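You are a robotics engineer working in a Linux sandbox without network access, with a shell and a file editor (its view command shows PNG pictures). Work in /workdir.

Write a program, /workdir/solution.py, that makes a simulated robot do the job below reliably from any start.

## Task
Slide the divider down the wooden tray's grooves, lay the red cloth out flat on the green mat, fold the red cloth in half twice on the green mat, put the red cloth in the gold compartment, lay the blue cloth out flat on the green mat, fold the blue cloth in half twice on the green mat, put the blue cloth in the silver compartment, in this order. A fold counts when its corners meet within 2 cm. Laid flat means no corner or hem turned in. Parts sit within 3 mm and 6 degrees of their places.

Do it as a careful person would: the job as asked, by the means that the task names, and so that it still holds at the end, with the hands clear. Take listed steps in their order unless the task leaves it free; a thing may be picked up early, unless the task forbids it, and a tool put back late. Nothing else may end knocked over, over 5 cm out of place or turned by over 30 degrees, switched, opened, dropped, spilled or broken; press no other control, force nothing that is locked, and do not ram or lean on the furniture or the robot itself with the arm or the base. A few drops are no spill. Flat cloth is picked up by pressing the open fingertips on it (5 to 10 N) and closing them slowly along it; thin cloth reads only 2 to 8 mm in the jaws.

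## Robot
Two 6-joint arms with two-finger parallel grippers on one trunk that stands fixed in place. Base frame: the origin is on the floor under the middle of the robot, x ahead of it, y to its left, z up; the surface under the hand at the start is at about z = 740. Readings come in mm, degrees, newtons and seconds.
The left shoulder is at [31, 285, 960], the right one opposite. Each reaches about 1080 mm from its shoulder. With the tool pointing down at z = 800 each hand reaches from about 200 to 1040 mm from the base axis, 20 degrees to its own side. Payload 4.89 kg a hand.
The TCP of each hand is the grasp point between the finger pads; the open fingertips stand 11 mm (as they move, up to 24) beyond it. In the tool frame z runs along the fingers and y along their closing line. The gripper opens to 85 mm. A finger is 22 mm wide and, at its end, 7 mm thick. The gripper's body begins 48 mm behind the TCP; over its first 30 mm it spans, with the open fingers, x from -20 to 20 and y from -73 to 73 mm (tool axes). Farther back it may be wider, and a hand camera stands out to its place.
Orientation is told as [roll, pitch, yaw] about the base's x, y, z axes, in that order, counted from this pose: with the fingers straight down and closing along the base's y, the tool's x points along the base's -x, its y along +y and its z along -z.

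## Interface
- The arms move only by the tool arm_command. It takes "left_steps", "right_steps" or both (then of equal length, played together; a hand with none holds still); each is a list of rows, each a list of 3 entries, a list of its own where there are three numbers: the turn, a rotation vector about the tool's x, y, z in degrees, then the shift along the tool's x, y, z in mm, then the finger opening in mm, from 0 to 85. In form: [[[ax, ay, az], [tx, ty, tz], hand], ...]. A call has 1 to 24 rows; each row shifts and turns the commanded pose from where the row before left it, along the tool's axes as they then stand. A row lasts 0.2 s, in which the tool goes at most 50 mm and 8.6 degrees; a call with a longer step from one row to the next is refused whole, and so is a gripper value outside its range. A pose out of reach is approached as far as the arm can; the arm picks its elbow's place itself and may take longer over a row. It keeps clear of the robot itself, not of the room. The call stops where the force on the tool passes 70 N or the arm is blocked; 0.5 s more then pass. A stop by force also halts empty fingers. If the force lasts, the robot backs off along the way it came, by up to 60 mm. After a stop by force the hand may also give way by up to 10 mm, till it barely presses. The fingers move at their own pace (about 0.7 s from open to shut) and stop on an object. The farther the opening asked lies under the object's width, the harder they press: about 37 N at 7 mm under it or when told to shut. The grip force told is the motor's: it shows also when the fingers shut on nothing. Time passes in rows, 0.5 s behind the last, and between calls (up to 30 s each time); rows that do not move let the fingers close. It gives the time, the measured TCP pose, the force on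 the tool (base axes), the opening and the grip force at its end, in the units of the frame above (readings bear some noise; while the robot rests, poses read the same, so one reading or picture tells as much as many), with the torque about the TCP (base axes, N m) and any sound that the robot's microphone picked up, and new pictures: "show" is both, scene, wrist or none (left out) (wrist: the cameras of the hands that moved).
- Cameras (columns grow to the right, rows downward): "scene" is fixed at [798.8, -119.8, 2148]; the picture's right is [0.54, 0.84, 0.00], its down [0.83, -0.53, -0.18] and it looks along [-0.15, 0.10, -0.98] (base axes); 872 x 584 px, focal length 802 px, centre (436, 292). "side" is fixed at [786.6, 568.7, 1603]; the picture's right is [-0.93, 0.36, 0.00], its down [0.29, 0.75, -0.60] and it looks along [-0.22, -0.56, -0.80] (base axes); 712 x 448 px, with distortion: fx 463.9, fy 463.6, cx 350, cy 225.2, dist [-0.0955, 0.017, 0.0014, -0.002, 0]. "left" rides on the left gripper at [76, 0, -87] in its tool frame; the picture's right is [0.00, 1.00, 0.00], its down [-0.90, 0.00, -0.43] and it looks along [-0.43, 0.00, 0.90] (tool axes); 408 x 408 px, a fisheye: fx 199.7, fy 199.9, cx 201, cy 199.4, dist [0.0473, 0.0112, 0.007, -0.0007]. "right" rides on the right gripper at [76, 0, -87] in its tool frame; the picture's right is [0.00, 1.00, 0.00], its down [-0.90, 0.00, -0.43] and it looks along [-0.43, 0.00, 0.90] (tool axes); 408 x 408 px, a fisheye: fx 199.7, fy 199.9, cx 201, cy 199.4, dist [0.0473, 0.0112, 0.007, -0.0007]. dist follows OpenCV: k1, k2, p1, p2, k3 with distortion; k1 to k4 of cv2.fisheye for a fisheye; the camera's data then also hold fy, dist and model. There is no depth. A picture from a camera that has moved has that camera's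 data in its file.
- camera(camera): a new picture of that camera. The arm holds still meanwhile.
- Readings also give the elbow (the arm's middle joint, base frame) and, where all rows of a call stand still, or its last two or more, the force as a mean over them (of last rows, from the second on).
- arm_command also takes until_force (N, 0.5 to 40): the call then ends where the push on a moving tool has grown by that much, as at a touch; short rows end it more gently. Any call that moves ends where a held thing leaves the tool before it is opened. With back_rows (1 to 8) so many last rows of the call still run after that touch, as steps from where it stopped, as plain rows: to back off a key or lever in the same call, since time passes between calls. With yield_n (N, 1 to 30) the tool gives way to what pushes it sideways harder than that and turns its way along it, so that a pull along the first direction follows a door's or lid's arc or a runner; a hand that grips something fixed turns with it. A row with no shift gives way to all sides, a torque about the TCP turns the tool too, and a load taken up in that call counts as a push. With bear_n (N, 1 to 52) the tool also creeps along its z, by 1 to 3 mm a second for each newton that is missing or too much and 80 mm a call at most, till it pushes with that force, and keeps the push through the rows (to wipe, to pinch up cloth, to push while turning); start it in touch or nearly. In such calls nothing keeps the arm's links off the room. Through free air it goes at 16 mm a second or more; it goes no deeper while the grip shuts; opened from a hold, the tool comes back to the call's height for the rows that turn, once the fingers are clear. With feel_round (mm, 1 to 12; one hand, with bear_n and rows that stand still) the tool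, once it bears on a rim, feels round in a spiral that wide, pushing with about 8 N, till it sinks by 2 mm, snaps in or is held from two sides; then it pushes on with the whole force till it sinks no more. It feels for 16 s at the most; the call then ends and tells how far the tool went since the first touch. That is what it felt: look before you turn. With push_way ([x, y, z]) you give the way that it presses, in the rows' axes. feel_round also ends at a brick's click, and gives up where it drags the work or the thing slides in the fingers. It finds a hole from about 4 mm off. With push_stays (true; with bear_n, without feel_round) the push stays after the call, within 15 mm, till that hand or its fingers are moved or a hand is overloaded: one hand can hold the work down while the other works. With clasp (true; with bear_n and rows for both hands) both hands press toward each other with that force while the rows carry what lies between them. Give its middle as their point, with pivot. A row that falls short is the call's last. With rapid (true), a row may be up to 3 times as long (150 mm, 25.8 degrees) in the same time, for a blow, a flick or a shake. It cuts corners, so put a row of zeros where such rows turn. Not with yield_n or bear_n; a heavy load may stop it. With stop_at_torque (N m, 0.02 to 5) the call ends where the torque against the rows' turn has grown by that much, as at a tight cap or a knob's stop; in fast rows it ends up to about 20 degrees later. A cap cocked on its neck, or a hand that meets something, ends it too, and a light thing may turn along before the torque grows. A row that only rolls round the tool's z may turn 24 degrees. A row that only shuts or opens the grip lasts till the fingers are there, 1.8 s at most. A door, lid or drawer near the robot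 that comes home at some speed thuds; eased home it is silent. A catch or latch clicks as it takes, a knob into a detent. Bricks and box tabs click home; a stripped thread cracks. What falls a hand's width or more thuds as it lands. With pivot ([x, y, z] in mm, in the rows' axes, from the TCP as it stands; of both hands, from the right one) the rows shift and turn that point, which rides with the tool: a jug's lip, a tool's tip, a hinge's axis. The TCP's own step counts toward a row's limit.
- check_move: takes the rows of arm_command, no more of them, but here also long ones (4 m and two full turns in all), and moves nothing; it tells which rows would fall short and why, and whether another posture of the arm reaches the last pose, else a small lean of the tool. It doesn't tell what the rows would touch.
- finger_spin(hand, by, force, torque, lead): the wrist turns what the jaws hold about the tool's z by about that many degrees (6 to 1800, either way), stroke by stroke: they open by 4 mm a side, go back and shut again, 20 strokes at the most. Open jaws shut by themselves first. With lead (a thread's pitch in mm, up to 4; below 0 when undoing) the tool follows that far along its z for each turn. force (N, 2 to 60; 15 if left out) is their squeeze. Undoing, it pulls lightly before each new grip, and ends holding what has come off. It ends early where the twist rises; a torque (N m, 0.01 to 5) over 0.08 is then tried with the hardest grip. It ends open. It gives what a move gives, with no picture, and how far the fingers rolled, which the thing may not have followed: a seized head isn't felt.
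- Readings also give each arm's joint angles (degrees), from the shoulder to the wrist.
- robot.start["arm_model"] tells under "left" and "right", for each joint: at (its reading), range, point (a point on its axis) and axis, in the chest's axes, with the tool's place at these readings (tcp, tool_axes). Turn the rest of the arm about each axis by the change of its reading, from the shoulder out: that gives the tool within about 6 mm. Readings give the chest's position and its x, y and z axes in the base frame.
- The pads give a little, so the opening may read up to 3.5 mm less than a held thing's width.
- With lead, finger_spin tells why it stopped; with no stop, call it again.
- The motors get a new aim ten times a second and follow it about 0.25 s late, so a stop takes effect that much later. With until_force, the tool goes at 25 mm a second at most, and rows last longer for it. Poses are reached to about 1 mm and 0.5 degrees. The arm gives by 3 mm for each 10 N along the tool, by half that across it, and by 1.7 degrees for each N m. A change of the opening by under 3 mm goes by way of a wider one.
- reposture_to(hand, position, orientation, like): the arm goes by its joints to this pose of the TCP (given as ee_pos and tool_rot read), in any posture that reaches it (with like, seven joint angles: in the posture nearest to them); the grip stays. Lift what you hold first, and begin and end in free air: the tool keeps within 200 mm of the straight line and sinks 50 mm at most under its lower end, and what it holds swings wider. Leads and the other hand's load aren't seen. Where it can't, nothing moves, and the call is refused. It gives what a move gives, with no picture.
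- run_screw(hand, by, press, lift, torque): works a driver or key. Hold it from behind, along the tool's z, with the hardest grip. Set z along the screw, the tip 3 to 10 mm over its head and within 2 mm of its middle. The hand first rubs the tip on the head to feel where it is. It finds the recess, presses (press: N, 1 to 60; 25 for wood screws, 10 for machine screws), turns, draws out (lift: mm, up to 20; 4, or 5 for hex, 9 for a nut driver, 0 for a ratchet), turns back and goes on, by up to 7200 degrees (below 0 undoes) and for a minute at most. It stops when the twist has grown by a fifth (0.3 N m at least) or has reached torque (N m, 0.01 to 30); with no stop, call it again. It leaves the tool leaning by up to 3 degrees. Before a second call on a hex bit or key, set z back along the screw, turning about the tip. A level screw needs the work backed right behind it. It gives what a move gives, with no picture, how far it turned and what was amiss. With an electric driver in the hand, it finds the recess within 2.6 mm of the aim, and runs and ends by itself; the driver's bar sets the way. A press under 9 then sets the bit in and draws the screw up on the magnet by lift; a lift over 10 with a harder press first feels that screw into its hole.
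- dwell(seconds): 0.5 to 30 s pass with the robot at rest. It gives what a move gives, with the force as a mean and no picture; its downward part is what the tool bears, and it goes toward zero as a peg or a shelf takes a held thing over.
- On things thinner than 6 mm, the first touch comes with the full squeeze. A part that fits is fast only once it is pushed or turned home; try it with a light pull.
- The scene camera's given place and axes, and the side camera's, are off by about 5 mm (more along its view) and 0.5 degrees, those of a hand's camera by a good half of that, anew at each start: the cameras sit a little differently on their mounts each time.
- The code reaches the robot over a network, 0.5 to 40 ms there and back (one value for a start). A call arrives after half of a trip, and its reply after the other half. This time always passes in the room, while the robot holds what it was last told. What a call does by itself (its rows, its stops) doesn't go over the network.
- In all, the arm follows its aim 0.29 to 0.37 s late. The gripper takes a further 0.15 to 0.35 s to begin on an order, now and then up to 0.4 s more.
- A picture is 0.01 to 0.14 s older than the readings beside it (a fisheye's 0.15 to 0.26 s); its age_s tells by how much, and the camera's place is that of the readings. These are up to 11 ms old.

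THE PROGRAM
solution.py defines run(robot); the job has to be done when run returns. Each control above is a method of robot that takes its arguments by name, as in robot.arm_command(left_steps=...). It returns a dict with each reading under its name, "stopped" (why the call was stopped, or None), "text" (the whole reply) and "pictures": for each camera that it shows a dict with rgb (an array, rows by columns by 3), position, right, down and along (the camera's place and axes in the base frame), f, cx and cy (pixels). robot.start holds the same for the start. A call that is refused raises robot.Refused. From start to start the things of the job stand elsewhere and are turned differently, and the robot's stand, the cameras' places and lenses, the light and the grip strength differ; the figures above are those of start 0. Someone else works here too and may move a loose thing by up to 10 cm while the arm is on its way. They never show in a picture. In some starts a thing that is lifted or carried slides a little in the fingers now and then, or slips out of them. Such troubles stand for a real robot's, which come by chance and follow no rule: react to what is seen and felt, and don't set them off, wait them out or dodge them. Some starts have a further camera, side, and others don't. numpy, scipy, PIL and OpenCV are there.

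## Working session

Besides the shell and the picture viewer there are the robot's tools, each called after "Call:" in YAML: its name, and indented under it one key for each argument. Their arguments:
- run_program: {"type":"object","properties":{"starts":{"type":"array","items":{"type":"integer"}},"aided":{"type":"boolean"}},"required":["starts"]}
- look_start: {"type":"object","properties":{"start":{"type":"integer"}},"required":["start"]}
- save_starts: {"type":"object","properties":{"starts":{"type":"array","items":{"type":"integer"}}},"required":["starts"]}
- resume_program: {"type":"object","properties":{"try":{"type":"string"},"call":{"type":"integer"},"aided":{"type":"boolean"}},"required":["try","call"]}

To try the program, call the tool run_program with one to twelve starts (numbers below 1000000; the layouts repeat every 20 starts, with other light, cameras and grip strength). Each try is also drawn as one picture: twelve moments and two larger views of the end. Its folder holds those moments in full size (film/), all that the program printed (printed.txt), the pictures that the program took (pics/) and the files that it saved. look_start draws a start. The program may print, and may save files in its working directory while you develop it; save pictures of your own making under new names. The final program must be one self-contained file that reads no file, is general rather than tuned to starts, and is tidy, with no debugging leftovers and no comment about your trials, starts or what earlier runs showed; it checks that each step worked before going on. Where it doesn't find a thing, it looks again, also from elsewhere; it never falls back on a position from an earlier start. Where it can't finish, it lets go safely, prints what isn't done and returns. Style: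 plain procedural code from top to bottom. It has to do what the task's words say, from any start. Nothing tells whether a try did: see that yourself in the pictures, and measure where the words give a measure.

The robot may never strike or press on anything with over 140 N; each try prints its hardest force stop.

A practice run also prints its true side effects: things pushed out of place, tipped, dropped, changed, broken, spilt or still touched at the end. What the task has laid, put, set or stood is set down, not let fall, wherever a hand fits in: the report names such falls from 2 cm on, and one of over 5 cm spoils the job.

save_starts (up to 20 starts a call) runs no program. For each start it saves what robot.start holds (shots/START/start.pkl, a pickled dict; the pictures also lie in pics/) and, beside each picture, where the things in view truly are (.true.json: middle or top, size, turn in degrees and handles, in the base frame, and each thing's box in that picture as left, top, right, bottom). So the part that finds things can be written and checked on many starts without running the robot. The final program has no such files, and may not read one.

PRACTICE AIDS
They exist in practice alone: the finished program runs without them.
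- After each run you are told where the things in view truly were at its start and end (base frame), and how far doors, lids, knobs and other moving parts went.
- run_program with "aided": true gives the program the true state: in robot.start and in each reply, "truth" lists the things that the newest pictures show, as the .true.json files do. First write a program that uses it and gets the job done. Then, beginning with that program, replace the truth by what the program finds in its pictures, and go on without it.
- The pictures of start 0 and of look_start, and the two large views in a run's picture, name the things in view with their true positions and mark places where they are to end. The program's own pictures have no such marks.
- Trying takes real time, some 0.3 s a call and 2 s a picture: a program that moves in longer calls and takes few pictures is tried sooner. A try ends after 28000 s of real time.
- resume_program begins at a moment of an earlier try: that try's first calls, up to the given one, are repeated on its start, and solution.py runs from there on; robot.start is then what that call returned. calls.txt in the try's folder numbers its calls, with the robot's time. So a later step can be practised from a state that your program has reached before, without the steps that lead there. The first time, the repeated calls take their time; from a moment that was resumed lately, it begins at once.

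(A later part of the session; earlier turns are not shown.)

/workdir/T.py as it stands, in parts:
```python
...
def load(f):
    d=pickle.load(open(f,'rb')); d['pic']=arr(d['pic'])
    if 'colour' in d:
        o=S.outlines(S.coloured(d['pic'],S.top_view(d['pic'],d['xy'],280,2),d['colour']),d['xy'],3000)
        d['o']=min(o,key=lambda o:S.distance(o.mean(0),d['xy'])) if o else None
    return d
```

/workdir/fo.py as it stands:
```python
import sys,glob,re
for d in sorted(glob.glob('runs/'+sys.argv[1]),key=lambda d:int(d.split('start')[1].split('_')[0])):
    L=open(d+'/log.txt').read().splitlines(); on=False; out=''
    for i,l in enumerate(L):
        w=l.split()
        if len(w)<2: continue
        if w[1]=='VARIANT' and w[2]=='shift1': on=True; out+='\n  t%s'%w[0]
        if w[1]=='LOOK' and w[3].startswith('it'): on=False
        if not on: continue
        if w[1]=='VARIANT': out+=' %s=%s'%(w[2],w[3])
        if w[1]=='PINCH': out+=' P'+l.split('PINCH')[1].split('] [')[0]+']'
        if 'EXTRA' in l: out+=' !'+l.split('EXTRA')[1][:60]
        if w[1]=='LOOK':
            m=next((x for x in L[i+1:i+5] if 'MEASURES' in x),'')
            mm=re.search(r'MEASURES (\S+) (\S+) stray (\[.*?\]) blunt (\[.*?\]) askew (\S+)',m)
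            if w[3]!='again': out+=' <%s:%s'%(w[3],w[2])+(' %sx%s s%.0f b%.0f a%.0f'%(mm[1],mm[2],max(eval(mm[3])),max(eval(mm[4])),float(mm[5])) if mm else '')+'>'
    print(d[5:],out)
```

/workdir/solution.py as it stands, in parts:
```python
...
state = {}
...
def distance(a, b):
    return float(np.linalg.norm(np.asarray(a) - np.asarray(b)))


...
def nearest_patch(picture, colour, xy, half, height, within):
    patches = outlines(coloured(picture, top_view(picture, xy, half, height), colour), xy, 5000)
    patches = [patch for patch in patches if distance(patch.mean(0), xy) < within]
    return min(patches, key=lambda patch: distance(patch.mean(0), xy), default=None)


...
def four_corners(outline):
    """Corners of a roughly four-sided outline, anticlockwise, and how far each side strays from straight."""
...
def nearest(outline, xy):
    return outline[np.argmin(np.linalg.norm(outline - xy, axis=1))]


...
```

View /workdir/pics/a.png

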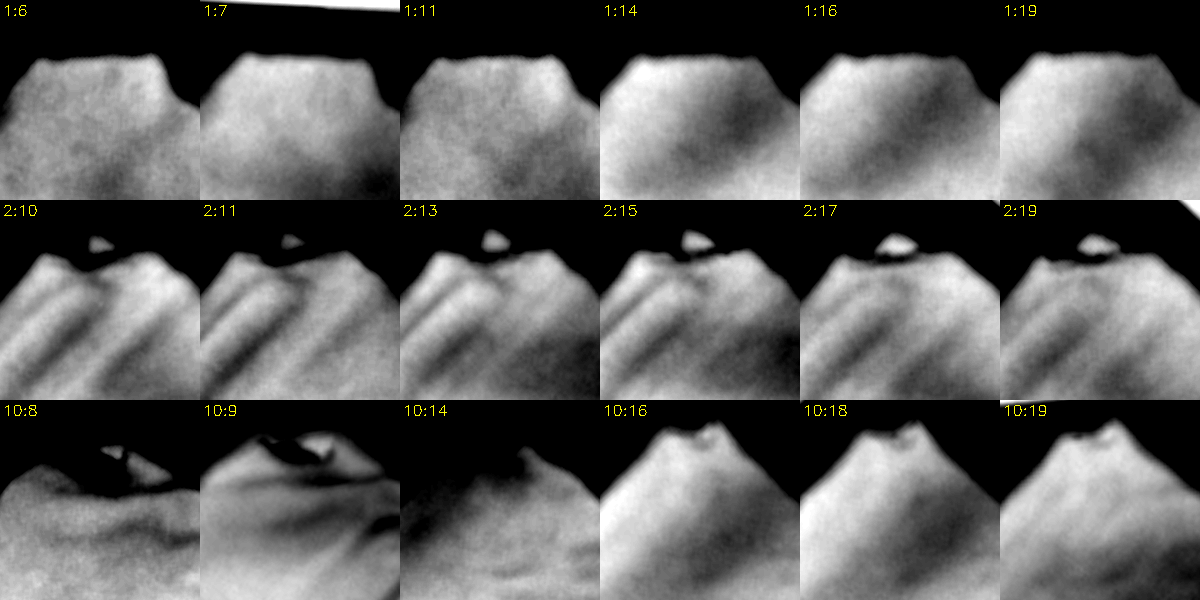

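```bash
cd /workdir; cat > dims.py <<'E'
import sys; sys.path.insert(0,'/workdir')
import numpy as np, importlib.util,pickle,cv2,glob
spec=importlib.util.spec_from_file_location('sol','/workdir/solution.py'); m=importlib.util.module_from_spec(spec); spec.loader.exec_module(m)
m.state['z']=741.; m.log=lambda *a:None
for dd in sorted(glob.glob('runs/'+sys.argv[1]),key=lambda d:int(d.split('start')[1].split('_')[0])):
  out=''
  for f in sorted(glob.glob(dd+'/v*.pkl'),key=lambda f:int(f.split('/v')[-1][:-4])):
    d=pickle.load(open(f,'rb')); p=d['pic']
    if d['tag'] not in('once','again','stowed'): continue
    o=m.nearest_patch(p,d['colour'],d['xy'],280,{'once':3,'again':8,'stowed':12}[d['tag']],120)
    if o is None: out+=' none'; continue
    C,st=m.four_corners(o); k=np.argmax(C@([0,1] if d['tag']=='once' else [1,1])); C=np.roll(C,-k,0)
    sides=np.linalg.norm(C-np.roll(C,-1,0),axis=1); bl=[m.distance(c,m.nearest(o,c)) for c in C]
    out+=('\n  ' if d['tag']=='once' else ' | ')+'%s:%s %s s%.0f b%s'%(d['tag'][:2],f.split('/v')[-1][:-4],np.round(sides).astype(int).tolist(),max(st),np.round(bl).astype(int).tolist())
    if d['truth']: out+=' t%.0f'%(d['truth']['top_z']-741)
  if out: print(dd[5:],out)
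E
python3 dims.py '016_*'; python3 fo.py '016_*' | cut -c1-330; python3 pk.py '016_*' 0 8
```

```text
016_start0 
  on:10 [123, 257, 129, 258] s6 b[4, 1, 0, 9] t14 | ag:12 [138, 131, 128, 118] s8 b[9, 9, 9, 0] t30 | st:13 [126, 125, 116, 116] s6 b[3, 8, 6, 2] t33
016_start3 
  on:08 [124, 253, 132, 257] s4 b[4, 2, 2, 6] t14 | ag:10 [126, 125, 127, 142] s5 b[6, 7, 2, 5] t17 | st:11 [115, 131, 125, 146] s10 b[2, 4, 3, 12] t33
016_start4 
  on:12 [134, 257, 122, 257] s7 b[8, 3, 1, 4] t15 | ag:14 [124, 123, 131, 133] s7 b[7, 3, 3, 7] t22 | st:15 [124, 121, 127, 134] s8 b[8, 3, 3, 8] t26
016_start6 
  on:08 [129, 256, 124, 264] s8 b[9, 1, 1, 1] t14 | ag:10 [128, 125, 130, 127] s6 b[1, 3, 2, 7] t26 | st:11 [127, 120, 123, 130] s4 b[4, 2, 2, 2] t25
  on:21 [128, 253, 126, 257] s2 b[4, 1, 1, 3] t11 | ag:23 [130, 115, 163, 188] s19 b[16, 1, 5, 34] t38
016_start7 
  on:08 [135, 254, 136, 254] s3 b[3, 0, 2, 2] t12 | ag:10 [123, 136, 128, 138] s3 b[2, 6, 2, 3] t18 | st:11 [119, 136, 127, 132] s7 b[4, 7, 2, 8] t22
016_start8 
  on:07 [126, 253, 123, 257] s4 b[5, 2, 0, 5] t14 | ag:09 [134, 123, 128, 121] s6 b[6, 3, 1, 7] t20 | st:10 [123, 124, 124, 120] s5 b[4, 2, 4, 5] t33
  on:18 [139, 255, 135, 260] s5 b[7, 3, 1, 3] t10 | ag:20 [131, 139, 128, 141] s7 b[2, 5, 3, 8] t17 | st:21 [129, 109, 144, 192] s22 b[17, 5, 12, 5] t99
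016_start9 
  on:07 [124, 254, 127, 262] s6 b[7, 1, 1, 8] t15 | ag:09 [127, 123, 139, 153] s19 b[19, 2, 1, 16] t30
016_start0 
  t205.3 shift1=8 last=12 P [1.7, 1.8] <once:10 126.4x257.4 s6 b9 a6> opening2=42 lean=30 inset=3 last=5.5 P [2.5, 2.4] <after:11 125.7x135.1 s8 b10 a6> opening3=28 tilt3=3 last=12 P [2.5, 2.5] path=plumb <stowed:13 120.6x121.1 s6 b8 a2>
016_start1 
016_start2 
016_start3 
  t163.0 shift1=5 last=5.5 P [8.4, 1.8] <once:8 128.3x255.2 s4 b6 a6> opening2=42 lean=30 inset=3 last=5.5 P [2.0, 2.2] <after:9 128.6x136.4 s5 b7 a1> opening3=34 tilt3=3 last=12 P [1.8, 2.3] path=plumb <stowed:11 120.6x138.6 s10 b12 a9>
016_start4 
  t253.5 shift1=5 last=12 P [1.9, 2.0] <once:12 128.5x257.0 s7 b8 a1> opening2=42 lean=30 inset=0 last=12 P [2.5, 2.2] <after:13 129.4x130.5 s8 b8 a0> opening3=28 tilt3=3 last=5.5 P [3.2, 6.6] path=rim <stowed:15 125.4x127.8 s8 b9 a0>
016_start5 
016_start6 
  t156.3 shift1=8 last=5.5 P [6.6, 1.6] <once:8 126.5x260.4 s8 b10 a4> opening2=42 lean=30 inset=0 last=12 P [3.1, 2.1] <after:9 128.1x130.6 s6 b7 a4> opening3=34 tilt3=3 last=5.5 P [2.8, 2.8] path=rim <stowed:11 125.2x125.5 s4 b5 a1>
  t409.3 shift1=5 last=12 P [1.5, 1.5] <once:21 127.1x255.7 s2 b3 a1> opening2=42 lean=20 inset=3 last=12 P [8.8, 1.7] <after:22 144.6x154.4 s19 b34 a61>
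016_start7 
  t165.0 shift1=8 last=5.5 P [1.9, 2.1] <once:8 136.1x254.4 s3 b2 a5> opening2=34 lean=30 inset=3 last=12 P [1.7, 2.3] <after:9 127.5x140.4 s3 b6 a1> opening3=34 tilt3=3 last=5.5 P [2.5, 2.8] path=rim <stowed:11 123.0x134.2 s7 b8 a0>
016_start8 
  t157.5 shift1=5 last=12 P [2.2, 1.8] <once:7 125.0x256.1 s3 b5 a1> opening2=42 lean=20 inset=0 last=12 P [6.3, 2.5] <after:8 125.0x133.5 s6 b7 a3> opening3=34 tilt3=3 last=12 P [2.8, 2.5] path=rim <stowed:10 122.3x124.1 s5 b6 a3>
  t400.4 shift1=8 last=5.5 P [2.1, 2.0] <once:18 137.1x258.0 s5 b7 a1> opening2=42 lean=20 inset=3 last=5.5 P [2.1, 2.1] <after:19 131.6x143.7 s6 b8 a7> opening3=34 tilt3=3 last=12 P [2.3, 2.8] path=plumb ! right hand out of reach, approached as far as the arm can:  ! right hand out of reach, approached as far as the arm can:  !
016_start9 
  t155.3 shift1=5 last=12 P [8.9, 1.7] <once:7 125.3x258.2 s5 b8 a1> opening2=34 lean=30 inset=3 last=5.5 P [1.6, 2.6] <after:8 133.9x142.5 s17 b18 a11>
016_start10 
016_start11 [ WARN:0@2.034] global loadsave.cpp:275 findDecoder imread_('runs/016_start6/p23.png'): can't open/read file: check file path/integrity
[ WARN:0@3.165] global loadsave.cpp:275 findDecoder imread_('runs/016_start9/p09.png'): can't open/read file: check file path/integrity
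```

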